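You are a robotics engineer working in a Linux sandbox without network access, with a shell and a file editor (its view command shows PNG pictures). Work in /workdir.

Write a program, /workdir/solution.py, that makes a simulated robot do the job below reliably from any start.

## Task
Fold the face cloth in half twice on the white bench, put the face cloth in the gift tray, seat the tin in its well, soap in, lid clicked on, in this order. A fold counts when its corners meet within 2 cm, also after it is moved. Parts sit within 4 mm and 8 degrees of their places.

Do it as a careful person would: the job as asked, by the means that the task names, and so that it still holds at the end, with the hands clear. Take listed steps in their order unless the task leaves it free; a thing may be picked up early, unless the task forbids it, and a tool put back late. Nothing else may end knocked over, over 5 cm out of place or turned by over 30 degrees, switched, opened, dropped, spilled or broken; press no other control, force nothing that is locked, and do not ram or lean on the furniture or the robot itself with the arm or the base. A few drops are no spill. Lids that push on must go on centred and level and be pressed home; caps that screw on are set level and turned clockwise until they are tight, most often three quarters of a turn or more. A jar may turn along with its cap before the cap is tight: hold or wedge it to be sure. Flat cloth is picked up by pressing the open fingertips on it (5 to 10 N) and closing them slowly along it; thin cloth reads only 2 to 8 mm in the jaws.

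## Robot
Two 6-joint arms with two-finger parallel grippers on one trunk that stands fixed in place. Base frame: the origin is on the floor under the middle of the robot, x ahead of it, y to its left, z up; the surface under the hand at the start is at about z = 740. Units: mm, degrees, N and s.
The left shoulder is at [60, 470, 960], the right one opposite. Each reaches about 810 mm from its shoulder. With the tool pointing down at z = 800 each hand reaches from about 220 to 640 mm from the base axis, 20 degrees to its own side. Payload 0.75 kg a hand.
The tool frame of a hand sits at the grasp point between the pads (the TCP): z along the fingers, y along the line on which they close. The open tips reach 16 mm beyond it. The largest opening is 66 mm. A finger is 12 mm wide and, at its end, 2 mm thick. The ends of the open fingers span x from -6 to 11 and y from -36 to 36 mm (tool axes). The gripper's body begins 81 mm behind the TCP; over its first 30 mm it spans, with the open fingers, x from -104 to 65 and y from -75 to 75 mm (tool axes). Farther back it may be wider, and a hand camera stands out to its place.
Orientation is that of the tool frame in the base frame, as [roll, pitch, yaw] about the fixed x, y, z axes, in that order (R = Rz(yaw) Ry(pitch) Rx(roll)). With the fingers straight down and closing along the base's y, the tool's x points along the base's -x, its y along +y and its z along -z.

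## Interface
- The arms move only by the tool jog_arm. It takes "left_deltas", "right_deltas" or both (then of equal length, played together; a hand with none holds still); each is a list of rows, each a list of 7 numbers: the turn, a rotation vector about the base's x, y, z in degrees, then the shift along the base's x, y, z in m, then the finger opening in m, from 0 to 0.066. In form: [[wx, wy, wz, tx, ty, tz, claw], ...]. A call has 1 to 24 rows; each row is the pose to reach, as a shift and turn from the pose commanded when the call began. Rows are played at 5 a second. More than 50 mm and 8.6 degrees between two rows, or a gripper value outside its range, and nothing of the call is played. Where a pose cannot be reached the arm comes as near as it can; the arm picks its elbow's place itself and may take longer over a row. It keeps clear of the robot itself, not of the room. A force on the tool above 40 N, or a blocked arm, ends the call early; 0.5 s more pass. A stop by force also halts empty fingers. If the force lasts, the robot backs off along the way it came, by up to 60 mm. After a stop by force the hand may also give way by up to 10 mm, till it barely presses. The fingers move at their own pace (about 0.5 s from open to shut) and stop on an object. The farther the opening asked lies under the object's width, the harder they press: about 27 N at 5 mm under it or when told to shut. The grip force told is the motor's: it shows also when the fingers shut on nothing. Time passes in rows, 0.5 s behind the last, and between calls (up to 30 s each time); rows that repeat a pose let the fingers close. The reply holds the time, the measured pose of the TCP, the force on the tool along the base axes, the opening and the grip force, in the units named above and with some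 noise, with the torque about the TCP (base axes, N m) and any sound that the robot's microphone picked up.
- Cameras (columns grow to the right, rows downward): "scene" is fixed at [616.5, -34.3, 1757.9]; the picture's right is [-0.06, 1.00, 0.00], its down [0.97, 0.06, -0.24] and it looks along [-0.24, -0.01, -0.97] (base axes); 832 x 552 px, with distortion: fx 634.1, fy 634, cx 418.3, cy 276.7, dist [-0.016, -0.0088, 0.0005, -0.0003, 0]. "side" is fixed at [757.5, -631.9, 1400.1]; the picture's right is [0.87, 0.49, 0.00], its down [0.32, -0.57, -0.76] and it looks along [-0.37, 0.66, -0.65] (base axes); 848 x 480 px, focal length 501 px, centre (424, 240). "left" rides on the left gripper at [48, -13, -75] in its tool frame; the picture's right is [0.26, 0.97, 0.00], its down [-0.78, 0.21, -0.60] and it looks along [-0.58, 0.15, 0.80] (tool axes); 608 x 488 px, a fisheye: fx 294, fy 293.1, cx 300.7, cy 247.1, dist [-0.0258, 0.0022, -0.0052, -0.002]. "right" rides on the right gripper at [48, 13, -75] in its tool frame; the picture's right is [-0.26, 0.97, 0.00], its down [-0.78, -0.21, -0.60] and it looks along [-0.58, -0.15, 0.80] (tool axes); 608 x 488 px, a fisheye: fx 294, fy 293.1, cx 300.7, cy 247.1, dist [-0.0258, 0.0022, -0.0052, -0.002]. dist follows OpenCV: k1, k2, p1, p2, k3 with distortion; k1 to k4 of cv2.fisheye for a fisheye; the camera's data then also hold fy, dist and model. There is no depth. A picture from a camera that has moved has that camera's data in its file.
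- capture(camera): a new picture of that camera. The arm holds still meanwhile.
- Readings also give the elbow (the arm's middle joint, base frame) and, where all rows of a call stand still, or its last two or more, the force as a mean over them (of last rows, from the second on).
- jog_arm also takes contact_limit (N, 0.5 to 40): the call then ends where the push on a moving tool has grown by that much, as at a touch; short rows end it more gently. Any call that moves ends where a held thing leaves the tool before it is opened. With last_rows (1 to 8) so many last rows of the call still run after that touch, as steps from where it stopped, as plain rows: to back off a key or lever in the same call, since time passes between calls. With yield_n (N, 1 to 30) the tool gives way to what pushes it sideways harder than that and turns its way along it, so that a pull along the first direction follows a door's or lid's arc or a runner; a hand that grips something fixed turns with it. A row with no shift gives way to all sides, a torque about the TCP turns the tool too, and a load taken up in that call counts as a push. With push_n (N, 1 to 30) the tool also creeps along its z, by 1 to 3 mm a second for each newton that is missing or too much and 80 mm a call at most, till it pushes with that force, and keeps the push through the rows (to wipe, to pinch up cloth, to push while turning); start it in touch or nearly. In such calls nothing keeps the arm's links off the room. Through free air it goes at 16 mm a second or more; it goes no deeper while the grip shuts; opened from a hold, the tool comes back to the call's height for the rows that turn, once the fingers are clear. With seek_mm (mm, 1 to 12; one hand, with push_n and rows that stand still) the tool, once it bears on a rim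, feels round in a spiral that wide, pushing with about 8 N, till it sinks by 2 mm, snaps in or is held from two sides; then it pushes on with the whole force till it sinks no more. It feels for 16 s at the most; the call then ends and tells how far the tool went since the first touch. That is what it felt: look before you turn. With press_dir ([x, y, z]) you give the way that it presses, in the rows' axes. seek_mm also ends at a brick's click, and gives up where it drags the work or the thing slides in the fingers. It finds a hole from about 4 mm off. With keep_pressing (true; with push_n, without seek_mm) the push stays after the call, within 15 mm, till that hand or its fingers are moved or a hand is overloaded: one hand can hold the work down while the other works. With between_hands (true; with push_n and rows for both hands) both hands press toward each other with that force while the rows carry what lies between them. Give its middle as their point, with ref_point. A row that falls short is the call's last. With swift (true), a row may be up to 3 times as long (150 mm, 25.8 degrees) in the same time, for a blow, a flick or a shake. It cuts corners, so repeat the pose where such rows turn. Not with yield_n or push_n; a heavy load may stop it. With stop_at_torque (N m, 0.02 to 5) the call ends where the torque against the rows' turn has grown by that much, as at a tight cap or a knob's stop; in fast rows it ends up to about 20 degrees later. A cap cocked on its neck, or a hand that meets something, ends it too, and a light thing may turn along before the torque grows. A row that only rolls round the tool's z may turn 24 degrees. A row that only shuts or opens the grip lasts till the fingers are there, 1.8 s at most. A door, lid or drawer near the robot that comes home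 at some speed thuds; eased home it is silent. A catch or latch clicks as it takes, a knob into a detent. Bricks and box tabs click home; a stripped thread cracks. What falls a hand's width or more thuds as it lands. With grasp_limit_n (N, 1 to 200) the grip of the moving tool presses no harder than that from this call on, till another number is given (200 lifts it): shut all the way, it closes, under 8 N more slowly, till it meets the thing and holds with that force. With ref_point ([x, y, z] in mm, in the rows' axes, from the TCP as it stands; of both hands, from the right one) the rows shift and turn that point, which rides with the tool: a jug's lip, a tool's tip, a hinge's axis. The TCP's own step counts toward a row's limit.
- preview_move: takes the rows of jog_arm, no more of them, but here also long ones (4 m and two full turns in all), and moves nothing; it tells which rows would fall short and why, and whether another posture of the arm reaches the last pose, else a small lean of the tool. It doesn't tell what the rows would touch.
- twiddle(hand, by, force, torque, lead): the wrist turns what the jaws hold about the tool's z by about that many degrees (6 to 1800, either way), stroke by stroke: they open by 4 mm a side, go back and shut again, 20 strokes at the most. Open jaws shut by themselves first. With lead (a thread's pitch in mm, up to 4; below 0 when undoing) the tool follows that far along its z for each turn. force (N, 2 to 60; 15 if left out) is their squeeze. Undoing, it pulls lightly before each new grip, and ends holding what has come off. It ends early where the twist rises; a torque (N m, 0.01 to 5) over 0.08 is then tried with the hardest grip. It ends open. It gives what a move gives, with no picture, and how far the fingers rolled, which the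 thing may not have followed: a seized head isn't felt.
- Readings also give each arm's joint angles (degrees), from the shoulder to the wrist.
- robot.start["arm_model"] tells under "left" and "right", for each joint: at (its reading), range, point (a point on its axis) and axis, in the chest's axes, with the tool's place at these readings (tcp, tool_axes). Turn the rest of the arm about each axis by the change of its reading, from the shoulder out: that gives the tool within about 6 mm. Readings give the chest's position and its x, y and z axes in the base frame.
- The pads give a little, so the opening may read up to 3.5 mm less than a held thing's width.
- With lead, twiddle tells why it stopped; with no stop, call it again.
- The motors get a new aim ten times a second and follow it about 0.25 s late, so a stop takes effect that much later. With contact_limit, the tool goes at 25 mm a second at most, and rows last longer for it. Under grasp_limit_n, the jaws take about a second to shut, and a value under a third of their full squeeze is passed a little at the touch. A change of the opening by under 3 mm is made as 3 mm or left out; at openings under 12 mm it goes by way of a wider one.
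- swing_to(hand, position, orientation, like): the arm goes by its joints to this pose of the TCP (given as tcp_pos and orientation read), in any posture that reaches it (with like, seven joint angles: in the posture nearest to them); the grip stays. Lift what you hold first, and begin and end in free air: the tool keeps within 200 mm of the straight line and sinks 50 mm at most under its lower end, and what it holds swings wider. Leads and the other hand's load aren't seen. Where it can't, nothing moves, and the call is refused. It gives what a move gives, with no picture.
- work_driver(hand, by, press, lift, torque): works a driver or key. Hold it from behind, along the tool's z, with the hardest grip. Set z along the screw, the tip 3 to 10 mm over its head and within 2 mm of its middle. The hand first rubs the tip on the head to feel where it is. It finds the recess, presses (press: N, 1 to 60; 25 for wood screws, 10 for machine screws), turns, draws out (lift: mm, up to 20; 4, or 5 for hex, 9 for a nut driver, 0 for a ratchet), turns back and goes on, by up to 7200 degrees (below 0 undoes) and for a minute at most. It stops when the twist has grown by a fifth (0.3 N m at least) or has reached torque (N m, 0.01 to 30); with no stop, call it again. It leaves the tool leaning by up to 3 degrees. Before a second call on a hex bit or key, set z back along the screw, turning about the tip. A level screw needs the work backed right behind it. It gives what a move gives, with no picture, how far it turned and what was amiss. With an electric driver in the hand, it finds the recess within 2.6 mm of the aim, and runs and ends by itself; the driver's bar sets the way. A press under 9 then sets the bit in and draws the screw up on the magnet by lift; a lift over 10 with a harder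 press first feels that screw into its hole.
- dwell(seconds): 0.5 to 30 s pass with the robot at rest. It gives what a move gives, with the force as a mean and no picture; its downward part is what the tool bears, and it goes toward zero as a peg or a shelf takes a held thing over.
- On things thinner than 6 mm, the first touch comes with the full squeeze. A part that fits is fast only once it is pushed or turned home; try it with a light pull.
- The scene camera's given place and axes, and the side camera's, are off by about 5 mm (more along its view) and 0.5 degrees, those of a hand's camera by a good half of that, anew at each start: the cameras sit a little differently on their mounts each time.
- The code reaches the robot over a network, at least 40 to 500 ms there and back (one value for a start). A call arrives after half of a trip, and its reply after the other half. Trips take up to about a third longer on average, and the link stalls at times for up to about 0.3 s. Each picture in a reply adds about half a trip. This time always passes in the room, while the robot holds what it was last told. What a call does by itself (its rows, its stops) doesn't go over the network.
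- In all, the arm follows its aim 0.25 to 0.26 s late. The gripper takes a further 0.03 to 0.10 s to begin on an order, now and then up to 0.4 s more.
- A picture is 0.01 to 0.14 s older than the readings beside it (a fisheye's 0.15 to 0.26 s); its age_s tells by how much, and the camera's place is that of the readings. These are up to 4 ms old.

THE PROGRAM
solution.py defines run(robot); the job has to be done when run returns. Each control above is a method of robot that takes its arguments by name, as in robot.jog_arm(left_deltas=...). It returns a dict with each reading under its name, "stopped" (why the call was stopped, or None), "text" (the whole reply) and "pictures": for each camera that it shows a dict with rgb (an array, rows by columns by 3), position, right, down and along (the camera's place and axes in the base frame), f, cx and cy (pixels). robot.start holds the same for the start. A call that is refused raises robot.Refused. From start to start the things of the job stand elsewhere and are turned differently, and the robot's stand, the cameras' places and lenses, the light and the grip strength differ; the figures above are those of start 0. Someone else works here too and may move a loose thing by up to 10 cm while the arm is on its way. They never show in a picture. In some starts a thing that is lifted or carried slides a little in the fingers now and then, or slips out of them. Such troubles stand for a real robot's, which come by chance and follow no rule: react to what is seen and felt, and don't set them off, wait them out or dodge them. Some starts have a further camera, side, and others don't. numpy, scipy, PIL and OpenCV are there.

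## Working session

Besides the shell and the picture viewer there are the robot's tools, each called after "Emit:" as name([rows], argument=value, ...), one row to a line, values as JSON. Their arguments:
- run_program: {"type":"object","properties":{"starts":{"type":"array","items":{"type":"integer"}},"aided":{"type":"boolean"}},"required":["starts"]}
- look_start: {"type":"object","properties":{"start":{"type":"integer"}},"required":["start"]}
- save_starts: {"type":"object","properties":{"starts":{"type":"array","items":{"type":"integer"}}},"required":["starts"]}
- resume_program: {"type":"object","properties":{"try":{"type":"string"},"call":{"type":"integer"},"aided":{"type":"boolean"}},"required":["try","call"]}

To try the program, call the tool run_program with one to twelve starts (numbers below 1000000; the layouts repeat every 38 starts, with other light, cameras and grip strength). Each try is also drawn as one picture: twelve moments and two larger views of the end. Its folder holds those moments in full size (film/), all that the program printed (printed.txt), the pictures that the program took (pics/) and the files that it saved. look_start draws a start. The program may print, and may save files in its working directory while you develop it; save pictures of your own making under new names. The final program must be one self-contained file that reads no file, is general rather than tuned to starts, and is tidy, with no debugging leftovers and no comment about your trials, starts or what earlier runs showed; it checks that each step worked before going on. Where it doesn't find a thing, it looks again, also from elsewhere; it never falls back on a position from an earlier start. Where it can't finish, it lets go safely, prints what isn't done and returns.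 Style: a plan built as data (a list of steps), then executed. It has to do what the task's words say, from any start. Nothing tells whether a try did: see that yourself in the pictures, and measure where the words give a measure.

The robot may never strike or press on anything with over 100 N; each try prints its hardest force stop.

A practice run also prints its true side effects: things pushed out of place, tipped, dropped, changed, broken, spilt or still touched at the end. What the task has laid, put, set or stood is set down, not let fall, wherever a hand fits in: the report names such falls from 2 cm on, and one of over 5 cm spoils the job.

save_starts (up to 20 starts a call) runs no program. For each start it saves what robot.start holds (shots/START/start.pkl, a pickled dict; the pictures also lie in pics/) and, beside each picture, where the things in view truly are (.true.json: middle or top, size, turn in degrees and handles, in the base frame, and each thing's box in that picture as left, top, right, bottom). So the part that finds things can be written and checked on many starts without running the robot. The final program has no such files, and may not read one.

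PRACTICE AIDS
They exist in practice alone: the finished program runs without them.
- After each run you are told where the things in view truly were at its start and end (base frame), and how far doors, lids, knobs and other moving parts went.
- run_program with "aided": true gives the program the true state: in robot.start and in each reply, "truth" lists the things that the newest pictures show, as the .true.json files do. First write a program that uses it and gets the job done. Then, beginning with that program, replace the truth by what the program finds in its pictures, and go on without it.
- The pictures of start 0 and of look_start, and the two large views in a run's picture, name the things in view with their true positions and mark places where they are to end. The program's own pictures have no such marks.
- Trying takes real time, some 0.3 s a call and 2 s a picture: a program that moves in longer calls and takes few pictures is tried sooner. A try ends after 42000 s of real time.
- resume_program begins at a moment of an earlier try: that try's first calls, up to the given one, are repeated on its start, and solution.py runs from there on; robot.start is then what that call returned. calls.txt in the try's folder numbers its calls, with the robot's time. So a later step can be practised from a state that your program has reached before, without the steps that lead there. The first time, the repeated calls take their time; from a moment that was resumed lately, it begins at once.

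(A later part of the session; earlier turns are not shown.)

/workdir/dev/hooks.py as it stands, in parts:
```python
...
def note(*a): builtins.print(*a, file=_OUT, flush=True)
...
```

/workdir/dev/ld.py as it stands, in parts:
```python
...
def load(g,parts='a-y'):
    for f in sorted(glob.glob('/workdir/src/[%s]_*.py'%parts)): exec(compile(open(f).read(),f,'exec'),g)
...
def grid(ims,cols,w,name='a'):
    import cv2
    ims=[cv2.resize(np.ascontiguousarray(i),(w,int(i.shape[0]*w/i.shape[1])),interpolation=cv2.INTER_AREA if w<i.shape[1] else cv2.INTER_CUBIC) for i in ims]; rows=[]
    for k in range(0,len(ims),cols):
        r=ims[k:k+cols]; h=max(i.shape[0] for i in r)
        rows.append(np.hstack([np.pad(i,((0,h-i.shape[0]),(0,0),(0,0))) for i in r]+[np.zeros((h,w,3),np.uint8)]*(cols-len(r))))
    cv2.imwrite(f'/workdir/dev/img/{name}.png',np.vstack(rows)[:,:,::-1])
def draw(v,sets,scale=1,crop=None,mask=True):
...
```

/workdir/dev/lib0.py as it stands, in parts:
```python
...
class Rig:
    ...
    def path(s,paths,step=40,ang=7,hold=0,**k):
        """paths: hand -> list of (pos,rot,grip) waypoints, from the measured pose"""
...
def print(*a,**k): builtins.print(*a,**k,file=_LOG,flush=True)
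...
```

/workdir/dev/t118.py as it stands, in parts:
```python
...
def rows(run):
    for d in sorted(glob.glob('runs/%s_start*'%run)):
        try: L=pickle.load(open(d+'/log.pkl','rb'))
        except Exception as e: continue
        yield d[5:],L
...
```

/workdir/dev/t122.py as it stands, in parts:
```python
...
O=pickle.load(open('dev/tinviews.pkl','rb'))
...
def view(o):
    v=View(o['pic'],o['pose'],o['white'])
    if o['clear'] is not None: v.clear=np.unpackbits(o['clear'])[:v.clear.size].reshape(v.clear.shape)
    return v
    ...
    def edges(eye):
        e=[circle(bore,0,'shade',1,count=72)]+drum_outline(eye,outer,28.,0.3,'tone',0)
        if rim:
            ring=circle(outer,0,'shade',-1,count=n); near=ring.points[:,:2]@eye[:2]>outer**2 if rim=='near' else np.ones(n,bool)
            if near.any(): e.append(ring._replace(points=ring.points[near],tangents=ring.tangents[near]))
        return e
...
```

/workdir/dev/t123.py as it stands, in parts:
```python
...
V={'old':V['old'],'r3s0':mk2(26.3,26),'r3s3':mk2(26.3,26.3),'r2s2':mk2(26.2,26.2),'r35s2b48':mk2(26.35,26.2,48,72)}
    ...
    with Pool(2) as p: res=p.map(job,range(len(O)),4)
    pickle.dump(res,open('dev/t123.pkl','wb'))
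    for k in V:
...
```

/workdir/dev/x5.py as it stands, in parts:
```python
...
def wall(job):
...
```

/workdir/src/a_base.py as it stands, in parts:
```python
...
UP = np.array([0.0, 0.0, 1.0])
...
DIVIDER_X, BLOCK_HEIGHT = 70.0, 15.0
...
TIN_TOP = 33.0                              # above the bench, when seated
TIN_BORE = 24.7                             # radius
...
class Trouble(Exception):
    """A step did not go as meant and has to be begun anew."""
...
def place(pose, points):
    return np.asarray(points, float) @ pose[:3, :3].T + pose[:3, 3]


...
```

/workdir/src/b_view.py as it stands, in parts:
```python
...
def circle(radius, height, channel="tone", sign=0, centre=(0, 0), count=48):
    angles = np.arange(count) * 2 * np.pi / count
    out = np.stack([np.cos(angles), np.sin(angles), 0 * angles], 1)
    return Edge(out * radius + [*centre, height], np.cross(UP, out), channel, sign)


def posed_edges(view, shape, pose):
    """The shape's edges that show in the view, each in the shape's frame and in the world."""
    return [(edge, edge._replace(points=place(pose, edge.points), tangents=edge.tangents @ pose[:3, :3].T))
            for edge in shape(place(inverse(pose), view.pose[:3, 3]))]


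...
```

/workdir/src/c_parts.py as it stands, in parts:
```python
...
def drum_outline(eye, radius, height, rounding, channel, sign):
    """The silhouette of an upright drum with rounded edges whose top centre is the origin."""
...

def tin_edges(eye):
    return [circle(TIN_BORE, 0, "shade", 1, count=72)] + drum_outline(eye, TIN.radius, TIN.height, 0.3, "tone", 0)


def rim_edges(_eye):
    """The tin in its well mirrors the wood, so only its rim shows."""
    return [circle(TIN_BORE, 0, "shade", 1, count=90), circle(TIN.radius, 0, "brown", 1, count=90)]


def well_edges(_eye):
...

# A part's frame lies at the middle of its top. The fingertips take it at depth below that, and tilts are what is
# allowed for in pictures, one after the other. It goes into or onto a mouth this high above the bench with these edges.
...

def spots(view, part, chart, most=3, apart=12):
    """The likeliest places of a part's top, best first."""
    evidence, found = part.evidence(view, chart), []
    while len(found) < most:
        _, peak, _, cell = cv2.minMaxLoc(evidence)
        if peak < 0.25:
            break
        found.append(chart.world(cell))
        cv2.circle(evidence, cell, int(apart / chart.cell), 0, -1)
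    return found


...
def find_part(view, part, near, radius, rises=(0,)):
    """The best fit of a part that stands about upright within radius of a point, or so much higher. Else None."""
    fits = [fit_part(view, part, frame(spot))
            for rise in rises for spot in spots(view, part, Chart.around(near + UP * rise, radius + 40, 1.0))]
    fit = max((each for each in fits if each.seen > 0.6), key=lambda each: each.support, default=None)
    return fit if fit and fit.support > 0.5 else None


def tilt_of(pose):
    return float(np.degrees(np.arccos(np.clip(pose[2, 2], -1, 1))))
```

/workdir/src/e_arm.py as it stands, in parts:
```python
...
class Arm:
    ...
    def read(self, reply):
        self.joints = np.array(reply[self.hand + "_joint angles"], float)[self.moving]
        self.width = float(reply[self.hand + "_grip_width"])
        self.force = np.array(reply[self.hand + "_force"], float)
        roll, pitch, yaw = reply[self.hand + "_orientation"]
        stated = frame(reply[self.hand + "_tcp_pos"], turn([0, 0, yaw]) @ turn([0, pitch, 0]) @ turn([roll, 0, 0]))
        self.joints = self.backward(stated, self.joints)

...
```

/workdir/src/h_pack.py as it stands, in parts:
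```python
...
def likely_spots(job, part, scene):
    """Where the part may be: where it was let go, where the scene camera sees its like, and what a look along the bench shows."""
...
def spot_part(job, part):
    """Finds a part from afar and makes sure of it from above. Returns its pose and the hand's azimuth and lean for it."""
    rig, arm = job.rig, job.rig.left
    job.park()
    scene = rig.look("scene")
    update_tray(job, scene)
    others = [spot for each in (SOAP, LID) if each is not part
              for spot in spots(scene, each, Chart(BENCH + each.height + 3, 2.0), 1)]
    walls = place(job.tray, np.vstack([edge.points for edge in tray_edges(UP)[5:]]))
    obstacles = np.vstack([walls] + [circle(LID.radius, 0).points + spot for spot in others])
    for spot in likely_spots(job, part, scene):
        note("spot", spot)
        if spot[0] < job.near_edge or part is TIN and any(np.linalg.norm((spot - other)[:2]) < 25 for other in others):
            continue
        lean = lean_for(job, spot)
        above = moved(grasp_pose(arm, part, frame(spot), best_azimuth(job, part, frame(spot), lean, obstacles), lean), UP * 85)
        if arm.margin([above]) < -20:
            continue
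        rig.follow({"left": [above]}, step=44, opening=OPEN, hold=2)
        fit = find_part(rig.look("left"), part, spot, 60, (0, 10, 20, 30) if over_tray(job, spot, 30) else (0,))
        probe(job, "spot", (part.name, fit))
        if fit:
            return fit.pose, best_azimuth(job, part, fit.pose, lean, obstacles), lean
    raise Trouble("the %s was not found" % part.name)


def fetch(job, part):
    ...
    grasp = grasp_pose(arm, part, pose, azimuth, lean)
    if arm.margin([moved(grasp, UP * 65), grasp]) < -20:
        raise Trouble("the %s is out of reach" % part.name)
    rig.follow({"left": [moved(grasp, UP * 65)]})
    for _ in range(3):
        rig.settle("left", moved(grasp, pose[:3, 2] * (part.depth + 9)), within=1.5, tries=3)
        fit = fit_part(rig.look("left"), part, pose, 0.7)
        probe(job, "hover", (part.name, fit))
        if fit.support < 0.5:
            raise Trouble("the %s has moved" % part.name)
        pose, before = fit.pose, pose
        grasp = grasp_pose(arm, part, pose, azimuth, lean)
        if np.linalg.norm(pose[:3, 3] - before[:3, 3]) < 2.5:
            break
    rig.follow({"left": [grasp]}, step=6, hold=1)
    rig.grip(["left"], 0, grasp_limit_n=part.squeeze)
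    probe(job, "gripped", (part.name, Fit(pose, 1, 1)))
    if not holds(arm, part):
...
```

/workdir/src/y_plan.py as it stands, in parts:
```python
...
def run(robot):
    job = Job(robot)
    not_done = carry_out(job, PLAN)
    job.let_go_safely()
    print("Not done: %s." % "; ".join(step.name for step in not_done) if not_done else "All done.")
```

```bash
cd /workdir; python3 - <<'E'
import sys; sys.path.insert(0,'/workdir/dev')
from t122 import *
res=pickle.load(open('dev/t123.pkl','rb'))
for o,r in zip(O,res):
    for k in('old','r3s3'):
        for pose,sup,seen in r[k]:
            c=place(pose,(0,0,-14)); e=c-o['true']
            if np.linalg.norm(e[:2])>=9 and sup>0.4 and (seen>0.6 or o['tag']!='spot'):
                T=o.get('truth',{}); near=min(T,key=lambda n:np.linalg.norm(np.array(T[n].get('centre',[0,0,0]))[:2]-c[:2])) if T else ''
                print(o['run'],o['cap'],o['tag'],k,'%.2f'%sup,c.round(),'true',o['true'],near,T and T[near].get('centre'))
E
sed -i "s/^V={'old':V\['old'\],.*/def mk3(rim,sil,n):\n    def edges(eye):\n        ring=circle(rim,0,'shade',-1,count=n); near=ring.points@eye>0\n        return [circle(24.7,0,'shade',1,count=72),ring._replace(points=ring.points[near],tangents=ring.tangents[near])]+drum_outline(eye,sil,28.,0.3,'tone',0)\n    return edges\nV={'n0s0':mk3(26,26,96),'n15s15':mk3(26.15,26.15,96),'n25s25':mk3(26.25,26.25,96),'n2s3':mk3(26.2,26.3,96)}/" dev/t123.py; sed -i "s#dev/t123.pkl#dev/t123b.pkl#" dev/t123.py; time python3 dev/t123.py
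```

```text
041_start156 83 spot old 0.42 [352. 431. 755.] true [352.0, 421.0, 760.0] soap tin [352.0, 421.0, 760.0]
041_start156 83 spot old 0.41 [352. 431. 756.] true [352.0, 421.0, 760.0] soap tin [352.0, 421.0, 760.0]
049_start2166 85 spot old 0.45 [329. 323. 755.] true [330.0, 313.0, 760.0] soap tin [330.0, 313.0, 760.0]
049_start2170 82 spot old 0.44 [352. 430. 757.] true [352.0, 421.0, 760.0] soap tin [352.0, 421.0, 760.0]
049_start2170 82 spot old 0.46 [352. 432. 758.] true [352.0, 421.0, 760.0] soap tin [352.0, 421.0, 760.0]
059_start2471 30 held old 0.82 [532.  51. 785.] true [532.0, 61.0, 785.0] soap tin [532.0, 61.0, 785.0]
059_start2471 30 held r3s3 0.76 [532.  51. 785.] true [532.0, 61.0, 785.0] soap tin [532.0, 61.0, 785.0]
059_start2471 35 held old 0.82 [531.  48. 773.] true [531.0, 58.0, 773.0] soap tin [531.0, 58.0, 773.0]
059_start2471 35 held r3s3 0.79 [532.  48. 773.] true [531.0, 58.0, 773.0] soap tin [531.0, 58.0, 773.0]
059_start2474 21 spot old 0.45 [351. 433. 759.] true [352.0, 421.0, 760.0] soap tin [352.0, 421.0, 760.0]
059_start2496 21 spot old 0.62 [347. 441. 760.] true [337.0, 445.0, 760.0] soap tin [337.0, 445.0, 760.0]
059_start2496 21 spot old 0.44 [346. 451. 757.] true [337.0, 445.0, 760.0] soap tin [337.0, 445.0, 760.0]
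059_start2496 21 spot r3s3 0.80 [347. 440. 759.] true [337.0, 445.0, 760.0] soap tin [337.0, 445.0, 760.0]
059_start2496 21 spot r3s3 0.80 [347. 440. 759.] true [337.0, 445.0, 760.0] soap tin [337.0, 445.0, 760.0]
059_start2496 33 spot old 0.72 [367. 410. 760.] true [357.0, 413.0, 760.0] soap tin [357.0, 413.0, 760.0]
059_start2496 33 spot old 0.72 [367. 410. 760.] true [357.0, 413.0, 760.0] soap tin [357.0, 413.0, 760.0]
059_start2496 33 spot r3s3 0.81 [367. 409. 759.] true [357.0, 413.0, 760.0] soap tin [357.0, 413.0, 760.0]
059_start2496 33 spot r3s3 0.81 [367. 409. 759.] true [357.0, 413.0, 760.0] soap tin [357.0, 413.0, 760.0]
059_start2496 37 hover old 0.69 [367. 410. 761.] true [357.0, 413.0, 760.0] soap tin [357.0, 413.0, 760.0]
059_start2496 37 hover r3s3 0.73 [367. 409. 760.] true [357.0, 413.0, 760.0] soap tin [357.0, 413.0, 760.0]
059_start2496 50 spot old 0.66 [370. 412. 760.] true [359.0, 415.0, 760.0] soap tin [359.0, 415.0, 760.0]
059_start2496 50 spot r3s3 0.74 [370. 411. 759.] true [359.0, 415.0, 760.0] soap tin [359.0, 415.0, 760.0]
059_start2496 50 spot r3s3 0.74 [370. 411. 759.] true [359.0, 415.0, 760.0] soap tin [359.0, 415.0, 760.0]
059_start2496 53 hover old 0.68 [370. 412. 761.] true [359.0, 415.0, 760.0] soap tin [359.0, 415.0, 760.0]
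059_start2496 53 hover r3s3 0.73 [370. 411. 760.] true [359.0, 415.0, 760.0] soap tin [359.0, 415.0, 760.0]
059_start2496 58 held old 0.81 [568. 174. 789.] true [560.0, 179.0, 789.0] soap tin [560.0, 179.0, 789.0]
059_start2496 58 held r3s3 0.79 [569. 174. 789.] true [560.0, 179.0, 789.0] soap tin [560.0, 179.0, 789.0]
059_start2496 63 held old 0.81 [571. 172. 773.] true [563.0, 176.0, 773.0] soap tin [563.0, 176.0, 773.0]
059_start2496 63 held r3s3 0.82 [572. 172. 773.] true [563.0, 176.0, 773.0] soap tin [563.0, 176.0, 773.0]
059_start2496 66 held old 0.84 [572. 171. 769.] true [564.0, 175.0, 769.0] soap tin [564.0, 175.0, 769.0]
059_start2496 66 held r3s3 0.81 [573. 171. 769.] true [564.0, 175.0, 769.0] soap tin [564.0, 175.0, 769.0]
059_start2499 21 spot old 0.42 [307. 275. 763.] true [301.0, 266.0, 758.0] soap tin [301.0, 266.0, 758.0]
059_start2499 21 spot r3s3 0.46 [307. 274. 763.] true [301.0, 266.0, 758.0] soap tin [301.0, 266.0, 758.0]
059_start2499 30 held old 0.80 [556. 104. 790.] true [548.0, 97.0, 789.0] soap tin [548.0, 97.0, 789.0]
059_start2499 30 held r3s3 0.79 [557. 103. 790.] true [548.0, 97.0, 789.0] soap tin [548.0, 97.0, 789.0]
059_start2499 33 held old 0.81 [558. 100. 774.] true [549.0, 93.0, 773.0] soap tin [549.0, 93.0, 773.0]
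059_start2499 33 held r3s3 0.77 [559. 100. 774.] true [549.0, 93.0, 773.0] soap tin [549.0, 93.0, 773.0]
060_start2511 23 spot old 0.44 [315. 345. 756.] true [311.0, 336.0, 758.0] soap tin [311.0, 336.0, 758.0]
060_start2512 21 spot old 0.43 [352. 433. 757.] true [352.0, 421.0, 760.0] soap tin [352.0, 421.0, 760.0]
060_start2512 21 spot old 0.42 [352. 433. 757.] true [352.0, 421.0, 760.0] soap tin [352.0, 421.0, 760.0]
060_start2515 21 spot old 0.44 [361. 265. 757.] true [363.0, 274.0, 760.0] soap tin [363.0, 274.0, 760.0]
060_start2515 30 held old 0.74 [541.  75. 792.] true [547.0, 83.0, 792.0] soap tin [547.0, 83.0, 792.0]
060_start2515 30 held r3s3 0.74 [542.  75. 791.] true [547.0, 83.0, 792.0] soap tin [547.0, 83.0, 792.0]
060_start2515 33 held old 0.73 [538.  73. 773.] true [544.0, 81.0, 774.0] soap tin [544.0, 81.0, 774.0]
060_start2515 33 held r3s3 0.75 [539.  73. 773.] true [544.0, 81.0, 774.0] soap tin [544.0, 81.0, 774.0]
060_start2515 35 held old 0.77 [539.  73. 775.] true [545.0, 81.0, 775.0] soap tin [545.0, 81.0, 775.0]
060_start2515 35 held r3s3 0.75 [539.  73. 774.] true [545.0, 81.0, 775.0] soap tin [545.0, 81.0, 775.0]
060_start2522 21 spot old 0.45 [372. 456. 753.] true [375.0, 446.0, 759.0] soap tin [375.0, 446.0, 759.0]
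060_start2522 31 spot r3s3 0.54 [389. 221. 751.] true [375.0, 446.0, 759.0] soap tin lid [383.0, 217.0, 752.0]
== n0s0
spot 49 low [0.48 0.51 0.57 0.57 0.57 0.58] med 0.69 | neg 97 [0.79 0.79 0.76 0.75 0.74] | d-old(tool),dz,tilt [ 0.16 -0.07 -0.43 -0.2   0.54] sd [0.12 0.08 0.28 0.57 0.78]
hover 42 low [0.42 0.63 0.64 0.65 0.68 0.69] med 0.78 | neg 3 [0.79 0.76 0.19] | d-old(tool),dz,tilt [ 0.08 -0.03 -0.15  0.28  0.25] sd [0.17 0.17 0.17 0.37 0.16]
held 109 low [0.65 0.67 0.68 0.69 0.69 0.71] med 0.80 | neg 10 [0.86 0.84 0.84 0.83 0.82] | d-old(tool),dz,tilt [ 0.03  0.01 -0.02  0.63  0.21] sd [0.18 0.05 0.39 0.44 0.2 ]
== n15s15
spot 49 low [0.53 0.53 0.58 0.58 0.59 0.61] med 0.73 | neg 94 [0.79 0.79 0.75 0.75 0.75] | d-old(tool),dz,tilt [ 0.03 -0.06 -0.04 -0.53  0.53] sd [0.11 0.06 0.2  0.44 0.76]
hover 42 low [0.47 0.67 0.67 0.71 0.72 0.73] med 0.82 | neg 3 [0.81 0.76 0.18] | d-old(tool),dz,tilt [-0.08 -0.    0.08  0.09  0.35] sd [0.16 0.18 0.18 0.36 0.16]
held 109 low [0.69 0.72 0.72 0.72 0.72 0.72] med 0.82 | neg 10 [0.88 0.87 0.86 0.86 0.85] | d-old(tool),dz,tilt [-0.14  0.02  0.2   0.48  0.25] sd [0.18 0.05 0.4  0.44 0.22]
== n25s25
spot 49 low [0.53 0.54 0.6  0.62 0.63 0.63] med 0.75 | neg 95 [0.79 0.79 0.76 0.76 0.75] | d-old(tool),dz,tilt [-0.05 -0.04  0.22 -0.8   0.54] sd [0.11 0.06 0.28 0.42 0.74]
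hover 42 low [0.52 0.7  0.71 0.74 0.75 0.76] med 0.84 | neg 3 [0.79 0.78 0.19] | d-old(tool),dz,tilt [-0.18  0.01  0.29 -0.09  0.43] sd [0.16 0.19 0.2  0.36 0.17]
held 109 low [0.69 0.71 0.72 0.72 0.73 0.74] med 0.83 | neg 10 [0.89 0.88 0.87 0.87 0.86] | d-old(tool),dz,tilt [-0.26  0.02  0.33  0.4   0.29] sd [0.18 0.05 0.4  0.44 0.23]
== n2s3
spot 49 low [0.53 0.53 0.6  0.61 0.63 0.63] med 0.75 | neg 95 [0.79 0.79 0.76 0.76 0.75] | d-old(tool),dz,tilt [-0.03 -0.04  0.28 -0.86  0.69] sd [0.11 0.06 0.29 0.42 0.74]
hover 42 low [0.52 0.72 0.72 0.72 0.74 0.76] med 0.85 | neg 3 [0.78 0.76 0.2 ] | d-old(tool),dz,tilt [-0.18  0.01  0.32 -0.12  0.48] sd [0.16 0.18 0.22 0.36 0.18]
held 109 low [0.71 0.73 0.74 0.74 0.74 0.74] med 0.84 | neg 10 [0.9  0.88 0.87 0.87 0.87] | d-old(tool),dz,tilt [-0.28  0.04  0.39  0.34  0.41] sd [0.18 0.05 0.41 0.44 0.25]
real	1m37.377s
user	3m7.685s
sys	0m4.264s
```

```bash
cd /workdir; cat > dev/t124.py <<'E'
import sys; sys.path.insert(0,'/workdir/dev')
from t123 import *
res=pickle.load(open('dev/t123b.pkl','rb')); k='n25s25'; rows=[]
for i,(o,r) in enumerate(zip(O,res)):
    good=[f for f in r[k] if np.linalg.norm((place(f[0],(0,0,-14))-o['true'])[:2])<16]
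    for f in r[k]:
        if np.linalg.norm((place(f[0],(0,0,-14))-o['true'])[:2])>=16 and f[1]>0.3 and f[2]>0.6: print('NEG',o['run'],o['cap'],o['tag'],'%.2f'%f[1],f[0][:3,3].round())
    if good: f=max(good,key=lambda f:f[1]); rows.append((f[1],i,f))
rows.sort(key=lambda r:r[0]); ims=[]
for s,i,f in rows[:9]:
    o=O[i]; print(o['run'],o['cap'],o['tag'],'%.2f'%s,'old',o['fit'] and round(o['fit'][1],2),'tilt %.1f'%tilt_of(f[0]),o['tilt'],(place(f[0],(0,0,-14))-o['true']).round(1))
    v=view(o); ims.append(draw(v,[(np.vstack([e.points for _,e in posed_edges(v,V[k],f[0])]),(255,0,0))],3,(f[0][:3,3]-UP*8,100),mask=False))
print([round(s,2) for s,i,f in rows if O[i]['run']=='243'])
grid(ims,3,430)
E
python3 dev/t124.py
```

```text
NEG 041_start158 88 spot 0.33 [309. 114. 772.]
NEG 049_start2174 84 spot 0.30 [465. 558. 774.]
NEG 060_start2522 31 spot 0.42 [390. 221. 764.]
041_start161 85 hover 0.52 old 0.61 tilt 12.4 13 [-4.8 -1.9  0.1]
060_start2522 21 spot 0.53 old None tilt 13.3 12 [ 0.9  2.8 -1.4]
060_start2522 37 spot 0.54 old 0.6 tilt 13.5 12 [ 1.2  2.7 -1.7]
243 109_left spot 0.60 old None tilt 1.5 0 [ 0.1  0.3 -0.9]
041_start158 84 spot 0.62 old None tilt 0.8 0 [-3.3 -4.4 -1. ]
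060_start2509 21 spot 0.63 old 0.72 tilt 1.2 0 [ 7.7 -4.1  0.3]
059_start2470 21 spot 0.63 old 0.52 tilt 1.0 0 [-5.9 -3.4 -1.1]
243 119_left spot 0.64 old None tilt 1.4 0 [ 0.2  0.6 -0.8]
243 231_left spot 0.64 old None tilt 1.6 0 [-0.1  0.5 -0.8]
[np.float64(0.6), np.float64(0.64), np.float64(0.64), np.float64(0.66)]
```

View /workdir/dev/img/a.png

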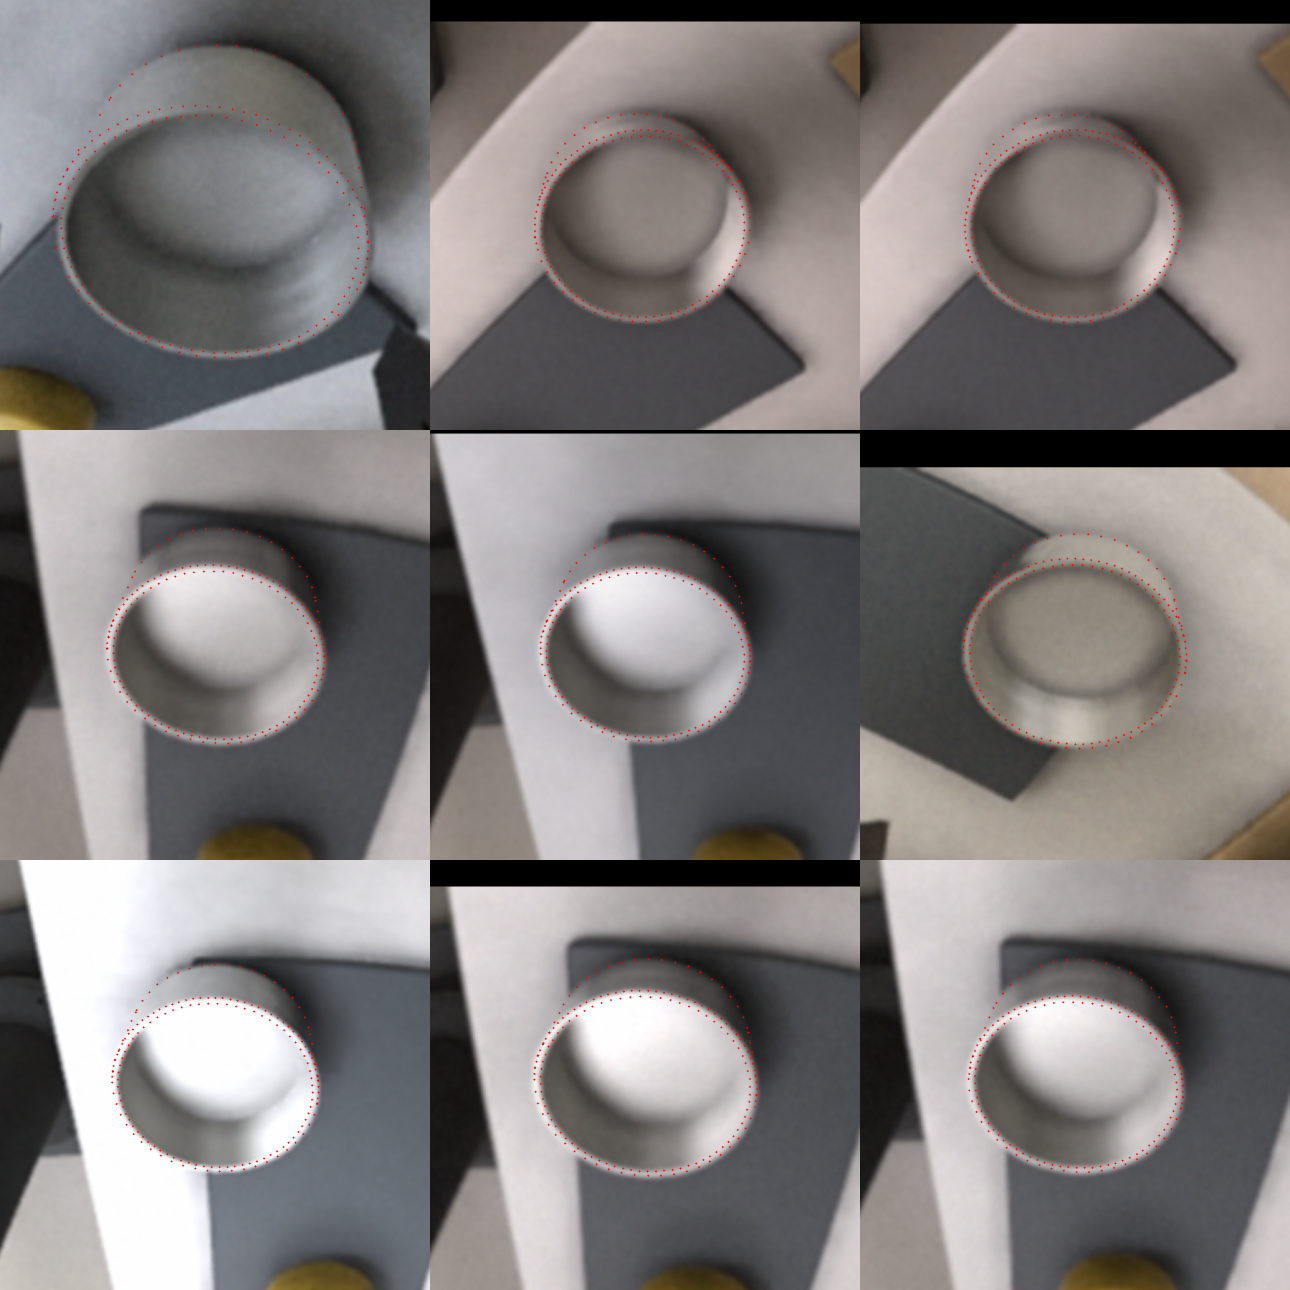

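```bash
cd /workdir; cp -r src dev/src_061; python3 - <<'E'
p='src/c_parts.py'; s=open(p).read()
old=s[s.index('def tin_edges(eye):'):s.index('def rim_edges')]
new='''def tin_edges(eye):
    """The rim shows against the tin's inside and, where that glares, still against the near wall. Blur makes it look wider."""
    outer = circle(TIN.radius + 0.2, 0, "shade", -1, count=96)
    near = outer.points @ eye > 0
    rim = [circle(TIN_BORE, 0, "shade", 1, count=72), outer._replace(points=outer.points[near], tangents=outer.tangents[near])]
    return rim + drum_outline(eye, TIN.radius + 0.2, TIN.height, 0.3, "tone", 0)


'''
s=s.replace(old,new)
old=s[s.index("# A part's frame lies"):s.index('def spots(')]
new='''# A part's frame lies at the middle of its top. The fingertips take it at depth below that. In pictures, its tilts are
# allowed for one after the other, and a fit needs this much support. It goes into or onto a mouth this high above the
# bench with these edges.
Part = namedtuple("Part", "name radius height depth squeeze tilts support evidence edges mouth mouth_edges")
TIN = Part("tin", 26.0, 28.0, 12.0, 14.0, (7.0,), 0.43, tin_evidence, tin_edges, BLOCK_HEIGHT, well_edges)
SOAP = Part("soap", 22.0, 24.0, 13.5, 20.0, (0.01, 8.0), 0.5, soap_evidence, soap_edges, TIN_TOP, rim_edges)
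LID = Part("lid", 28.0, 13.0, 9.5, 18.0, (7.0,), 0.5, lid_evidence, lid_edges, TIN_TOP, rim_edges)


'''
s=s.replace(old,new)
old='return fit if fit and fit.support > 0.5 else None'; assert old in s
s=s.replace(old,'return fit if fit and fit.support > part.support else None')
open(p,'w').write(s)
p='src/h_pack.py'; s=open(p).read()
old='''    for spot in likely_spots(job, part, scene):
        note("spot", spot)
        if spot[0] < job.near_edge or part is TIN and any(np.linalg.norm((spot - other)[:2]) < 25 for other in others):
            continue
'''
new='''
    def plausible(point):
        return point[0] > job.near_edge and (part is not TIN or all(np.linalg.norm((point - other)[:2]) > 25 for other in others))

    for spot in filter(plausible, likely_spots(job, part, scene)):
        note("spot", spot)
'''
assert old in s; s=s.replace(old,new)
old='''        if fit:
            return fit.pose, best_azimuth'''
assert old in s; s=s.replace(old,'''        if fit and plausible(fit.pose[:3, 3]):
            return fit.pose, best_azimuth''')
old='if fit.support < 0.5:\n            raise Trouble("the %s has moved"'; assert old in s
s=s.replace(old,'if fit.support < part.support:\n            raise Trouble("the %s has moved"')
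open(p,'w').write(s)
E
cat > dev/t125.py <<'E'
import sys; sys.path.insert(0,'/workdir/dev')
import numpy as np, io, contextlib, t117
np.set_printoptions(precision=1,suppress=True,linewidth=200)
R=dict(t117.R); t117.show=lambda r:R.update(r)
import r062
def rel(R):
    A=[]
    for s,(c,t,a,*_) in R.items():
        c=np.array(c,float); a=np.radians(a+90-10); Q=np.array([[np.cos(a),-np.sin(a)],[np.sin(a),np.cos(a)]]); cc=(c-c[3])[:,:2]@Q; A.append(np.c_[cc[:,1],-cc[:,0]])
    return np.array(A)
A=rel(R)
spread=lambda A:np.linalg.norm(A[:,:,None]-A[:,None],axis=3).max((1,2))
if __name__=='__main__':
    for s,a,m in zip(R,A,spread(A)): print(s,a[:3].ravel().round().astype(int),round(m))
    print('mean',A[:,:3].mean(0).ravel(),'\nsd',A[:,:3].std(0).ravel())
E
(cd dev; python3 t125.py); python3 dev/t118.py 057 | tail -4; ls runs/062_start237/pics/*.png | xargs -n1 basename | tr '\n' ' '
```

```text
224 [  1  -3  -3   0  10 -11] 17
225 [ 0 -1 -6  5 -1 -6] 12
226 [ 5  4  2  6  8 -4] 12
227 [-1  1 -8  5 -4 -5] 11
228 [-4 -1 -7  1 -5 -8] 9
229 [  2   0   2   1   4 -11] 13
230 [-1  2 -7  2  1 -6] 11
231 [ 7  4  9  6 11 -6] 13
232 [ 1  3 -4 10 -1  1] 10
233 [ 5  1  1  4  9 -7] 13
234 [ 0  0  5  2  5 -6] 8
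235 [ 6  2  0 11  6 -1] 13
236 [ 7  1 -1  3  7 -9] 14
237 [ -2  -1  13  -9  15 -20] 25
238 [ -4  -1 -11  15  -1   4] 19
239 [-2  0 -1  3 -3 -6] 9
240 [ -1   2   8   1  13 -10] 18
241 [-2  0 -9 12 -2 -2] 15
242 [ 2  4  5  6  6 -1] 8
243 [ 1  0 -3  6  6 -8] 16
244 [ 1  4  2  5  2 -5] 10
245 [ 0  2 -8  6 -4 -7] 13
246 [-5  4 -5 11 -3  6] 12
247 [ 7  7 12  7 12  1] 14
mean [ 0.9  1.4 -0.5  5.   3.8 -5.3] 
sd [3.4 2.2 6.5 4.8 5.9 5.3]
mean fold [-4.8 -0.4  6.  -2.8  5.1 11.2 -4.6 -3.4 19.8] 
sd        [1.7 3.  0.  2.9 5.6 1.1 3.8 7.5 1.3] 
mean tray [-0.2  1.4  6.8 -0.1  6.4 11.5  2.4 -1.4 21.2] 
sd        [1.7 2.6 1.2 5.8 4.4 2.  7.5 6.8 1.6]
000_left.png 000_right.png 000_scene.png 000_side.png 002_scene.png 004_left.png 007_left.png 009_left.png 012_scene.png 013_scene.png 015_right.png 018_right.png 020_right.png 023_scene.png 030_scene.png 041_scene.png 045_left.png 046_right.png 051_left.png 052_right.png 057_scene.png 058_scene.png 062_scene.png 070_left.png 072_left.png 077_scene.png 078_scene.png 082_scene.png 092_scene.png 099_scene.png 100_scene.png 102_left.png 106_left.png 112_left.png 118_left.png 121_scene.png 123_left.png 126_left.png 130_left.png 135_left.png 138_scene.png 140_left.png 143_left.png 149_left.png 155_left.png 159_left.png 164_left.png 166_scene.png 168_left.png 174_left.png 180_left.png 186_left.png 191_left.png 194_left.png 204_left.png 
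```

```bash
cd /workdir; cat > dev/t126.py <<'E'
import sys; sys.path.insert(0,'/workdir/dev')
from t125 import *
import subprocess,re
B=[]
for l in subprocess.run(['python3','dev/t118.py','057'],capture_output=True,text=True).stdout.split('\n'):
    if 'tray [' in l and l.startswith('057'): B.append(np.r_[np.array(re.findall(r'-?\d+',l.split('tray [')[1].split(']')[0]),float).reshape(3,3)[:,:2],[[0,0]]])
X=np.concatenate([A,B])[:,:3].reshape(-1,6); mu=X.mean(0); C=np.cov(X.T); print(len(X),mu,np.sqrt(np.diag(C))); np.set_printoptions(precision=2); print(np.corrcoef(X.T))
rng=np.random.default_rng(0); N=60000; Z=rng.multivariate_normal(np.zeros(6),C,N)*np.sqrt(8/rng.chisquare(10,N))[:,None]
def P(m): S=np.c_[Z+m,np.zeros((N,2))].reshape(-1,4,2); return (spread(S)>20).mean()
E=np.array([[0,1,0,-0.7,0,0.3],[0,0,0,1,0,1],[0,0,1,0,1,0],[1,0,0,0,0,0],[0,0,1,0,0,0]],float)
print('now',P(mu)); d=np.zeros(5)
for it in range(3):
    for k in range(5):
        c=[(P(mu+(d+np.eye(5)[k]*s)@E),s) for s in(-3,-2,-1,0,1,2,3)]; d[k]+=min(c)[1]
    print(d,P(mu+d@E),mu+d@E)
for d in([0,0,-2,0,2],[3,0,-2,0,2],[2,0,-2,0,2],[3,1,-3,0,3]): print(d,P(mu+np.array(d)@E))
E
python3 dev/t126.py; python3 - <<'E'
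import cv2,numpy as np
d='/workdir/runs/062_start237/pics/'
ims=[cv2.imread(d+n+'.png') for n in ['057_scene','070_left','072_left','077_scene','082_scene','099_scene']]
ims=[cv2.resize(i,(640,480)) for i in ims]
cv2.imwrite('/workdir/dev/img/a.png',np.vstack([np.hstack(ims[k:k+2]) for k in (0,2,4)]))
E
```

```text
36 [ 0.6  1.4 -0.4  5.5  3.3 -4.1] [3.  2.4 6.4 4.8 6.5 6.2]
[[ 1.    0.19  0.45 -0.04  0.52 -0.12]
 [ 0.19  1.    0.13  0.29 -0.04  0.44]
 [ 0.45  0.13  1.   -0.33  0.82 -0.28]
 [-0.04  0.29 -0.33  1.   -0.35  0.87]
 [ 0.52 -0.04  0.82 -0.35  1.   -0.41]
 [-0.12  0.44 -0.28  0.87 -0.41  1.  ]]
now 0.0638
[ 2.  2. -1.  1.  3.] 0.043366666666666664 [ 1.55  3.37  1.62  6.08  2.32 -1.48]
[ 3.  3. -2.  1.  4.] 0.039733333333333336 [ 1.55  4.37  1.62  6.38  1.32 -0.18]
[ 3.  3. -3.  1.  5.] 0.038816666666666666 [ 1.55  4.37  1.62  6.38  0.32 -0.18]
[0, 0, -2, 0, 2] 0.052583333333333336
[3, 0, -2, 0, 2] 0.050333333333333334
[2, 0, -2, 0, 2] 0.04883333333333333
[3, 1, -3, 0, 3] 0.04326666666666667
```

View /workdir/dev/img/a.png

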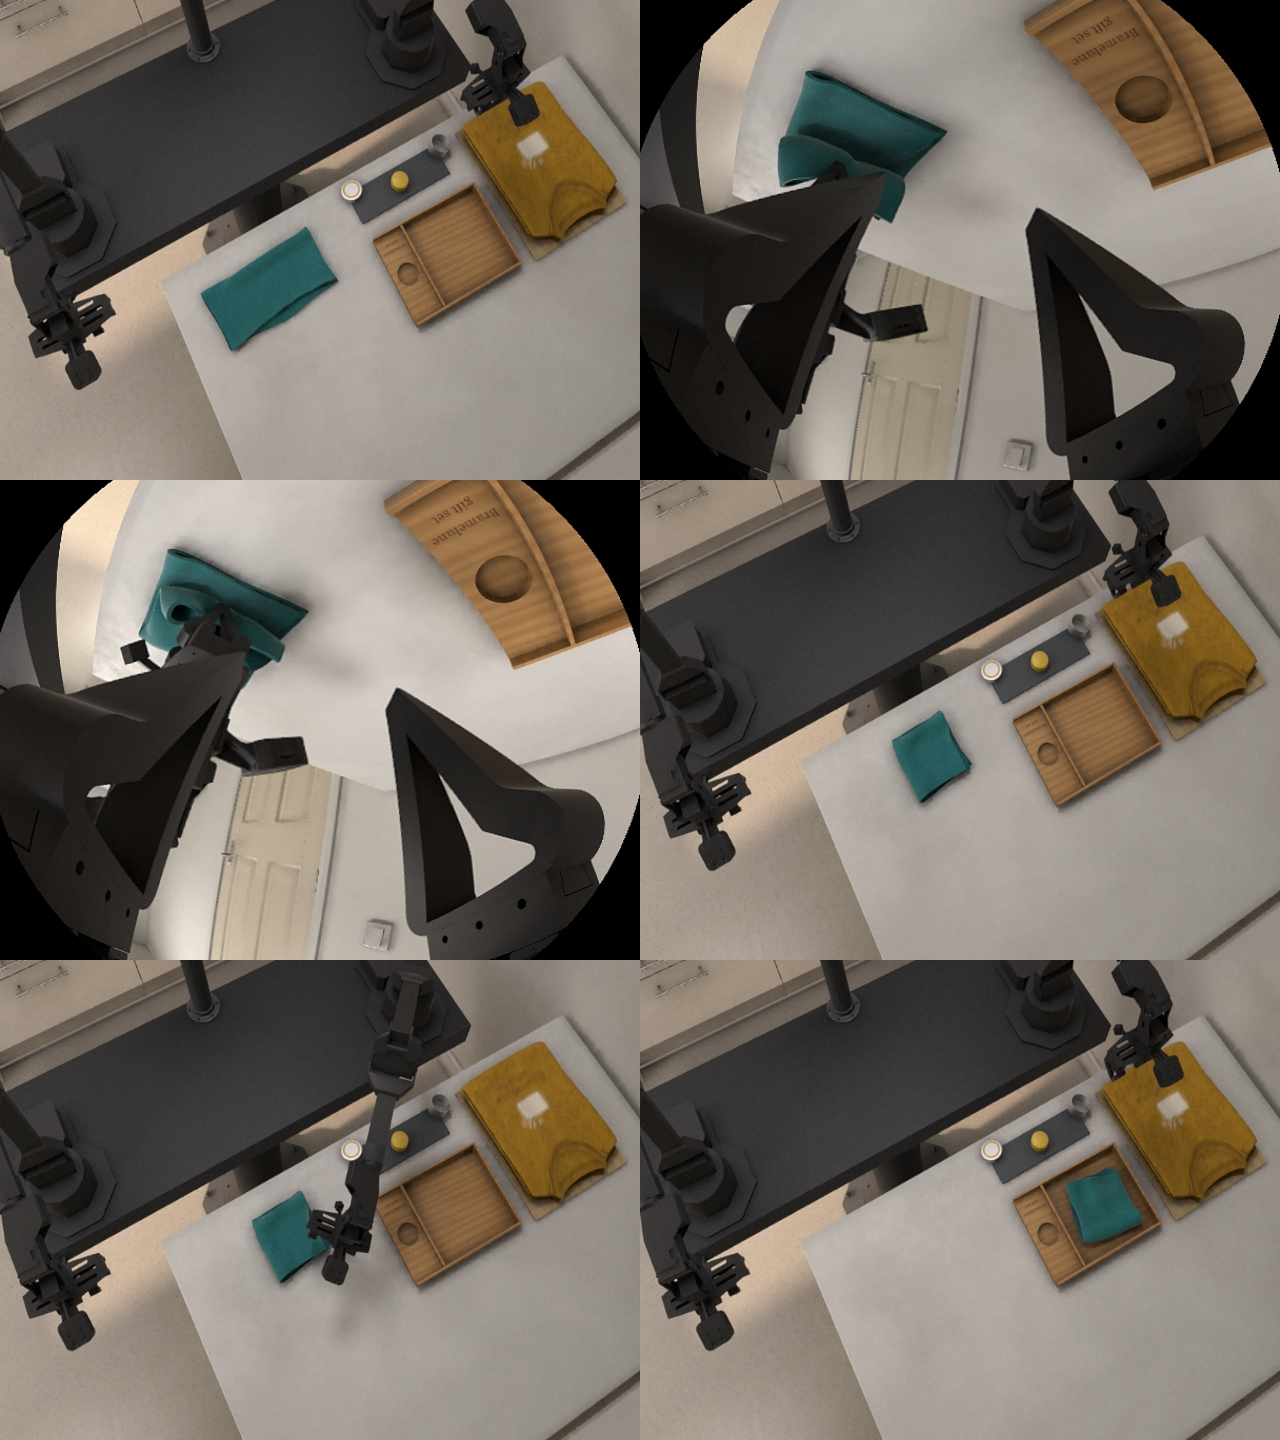

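```bash
cd /workdir; cat src/d_cloth.py
```

```text
# ---------------------------------------------------------------- the cloth and the bench

def cloth_mask(view, points):
    """Which of the points the cloth covers in the view."""
    teal, green = (view.at(image, points) for image in (view.teal, view.green))
    sure = (teal > 0.12) & view.sees(points)
    if sure.sum() < 50:
        return np.zeros_like(sure)
    share = 0.5 if view.fisheye else 0.8
    return ((teal > share * np.median(teal[sure])) | (green > 0.5 * np.median(green[sure]))) & view.sees(points)


def cloth_outline(view, height=3.0):
    """Points round the largest teal patch, anticlockwise and about 1 mm apart, or None."""
    chart = Chart(BENCH + height, 1.0)
    patch = cv2.morphologyEx(cloth_mask(view, chart.points).astype(np.uint8), cv2.MORPH_OPEN, np.ones((3, 3)))
    contour = max(cv2.findContours(patch, cv2.RETR_EXTERNAL, cv2.CHAIN_APPROX_NONE)[0], key=cv2.contourArea, default=None)
    return chart.world(contour[::-1, 0]) if contour is not None and cv2.contourArea(contour) > 3000 else None


def cloth_end(view, point, outward, lanes):
    """How far beyond the point the cloth ends, on lines that lie these distances to its left. None where that is hidden."""
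    along = np.arange(-50.0, 60.0, 0.5)
    points = point + np.cross(UP, outward) * np.asarray(lanes, float)[:, None, None] + outward * along[:, None]
    cloth, bare = cloth_mask(view, points), view.sees(points) & (view.at(view.light, points) > 0.45)
    last = len(along) - 1 - np.argmax(cloth[:, ::-1], 1)
    ends = [along[k] for lane, k in enumerate(last) if k > 4 and cloth[lane, k - 4] and bare[lane, k + 8:k + 32].any()]
    return float(np.median(ends)) if len(ends) >= 3 else None


def outline_edge(outline):
    tangents = unit(np.roll(outline, -4, 0) - np.roll(outline, 4, 0) + 1e-9)
    return Edge(outline[::8], tangents[::8], "green", -1)


def area_of(outline):
    return cv2.contourArea(outline[:, :2].astype(np.float32))


def corners_of(outline, azimuth=None):
    """The near left, near right, far right and far left corner of an outline that is about square to the azimuth."""
    if azimuth is None:
        azimuth = (cv2.minAreaRect(outline[:, :2].astype(np.float32))[2] + 45) % 90 - 45
    corners = []
    for diagonal in (135, -135, -45, 45):
        index = np.argmax(outline @ heading(azimuth + diagonal))
        sides = [cv2.fitLine(outline[(index + way * np.arange(8, 40)) % len(outline), :2].astype(np.float32),
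                             cv2.DIST_HUBER, 0, 0.01, 0.01).ravel() for way in (-1, 1)]
        normals = np.array([[-side[1], side[0]] for side in sides], float)
        crossing = np.linalg.lstsq(normals, [normal @ side[2:] for normal, side in zip(normals, sides)], rcond=None)[0]
        sharp = np.linalg.norm(crossing - outline[index, :2]) < 10
        corners.append(level(crossing, outline[index, 2]) if sharp else outline[index])
    return np.array(corners)


def outer_corner(outline, outward):
    """The right-angled corner that just encloses all layers where the outline points that way."""
    axes = turn(UP * (outward - 45))
    tip = outline[np.argmax(outline @ heading(outward))]
    return axes @ (outline[np.linalg.norm(outline - tip, axis=1) < 30] @ axes).max(0)


def bench_edges(view, inside):
    """The x of the bench's near edge and the y of its right edge, given points that lie on the bench."""
    chart = Chart(BENCH, 2.0)
    light, seen = view.at(view.light, chart.points), view.sees(chart.points)
    found = []
    for axis in (0, 1):
        places = chart.points[0, :, 0] if axis == 0 else chart.points[:, 0, 1]
        before, after = (np.roll(light, shift, 1 - axis) for shift in (1, -1))
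        rise = np.clip(after - before - 0.02, 0, 0.15) * np.roll(seen, 5, 1 - axis) * (np.roll(light, -4, 1 - axis) > 0.6)
        length = rise.sum(axis) / 0.15 * chart.cell * (places < inside[:, axis].min() - 3) * (places > places[5])
        found.append(places[np.argmax(length)] if length.max() > 100 else inside[:, axis].min())
    return found


def clutter(view):
    """Points of the bench plane that are covered by something other than the cloth."""
    chart = Chart(BENCH, 3.0)
    light, yellow, teal = (view.at(image, chart.points) for image in (view.light, view.yellow, view.teal))
    near_cloth = cv2.dilate((teal > 0.1).astype(np.uint8), np.ones((7, 7))) > 0
    covered = ((light < 0.58) | (yellow > 0.08)) & ~near_cloth & view.sees(chart.points)
    return chart.points[cv2.morphologyEx(covered.astype(np.uint8), cv2.MORPH_OPEN, np.ones((2, 2))) > 0]
```

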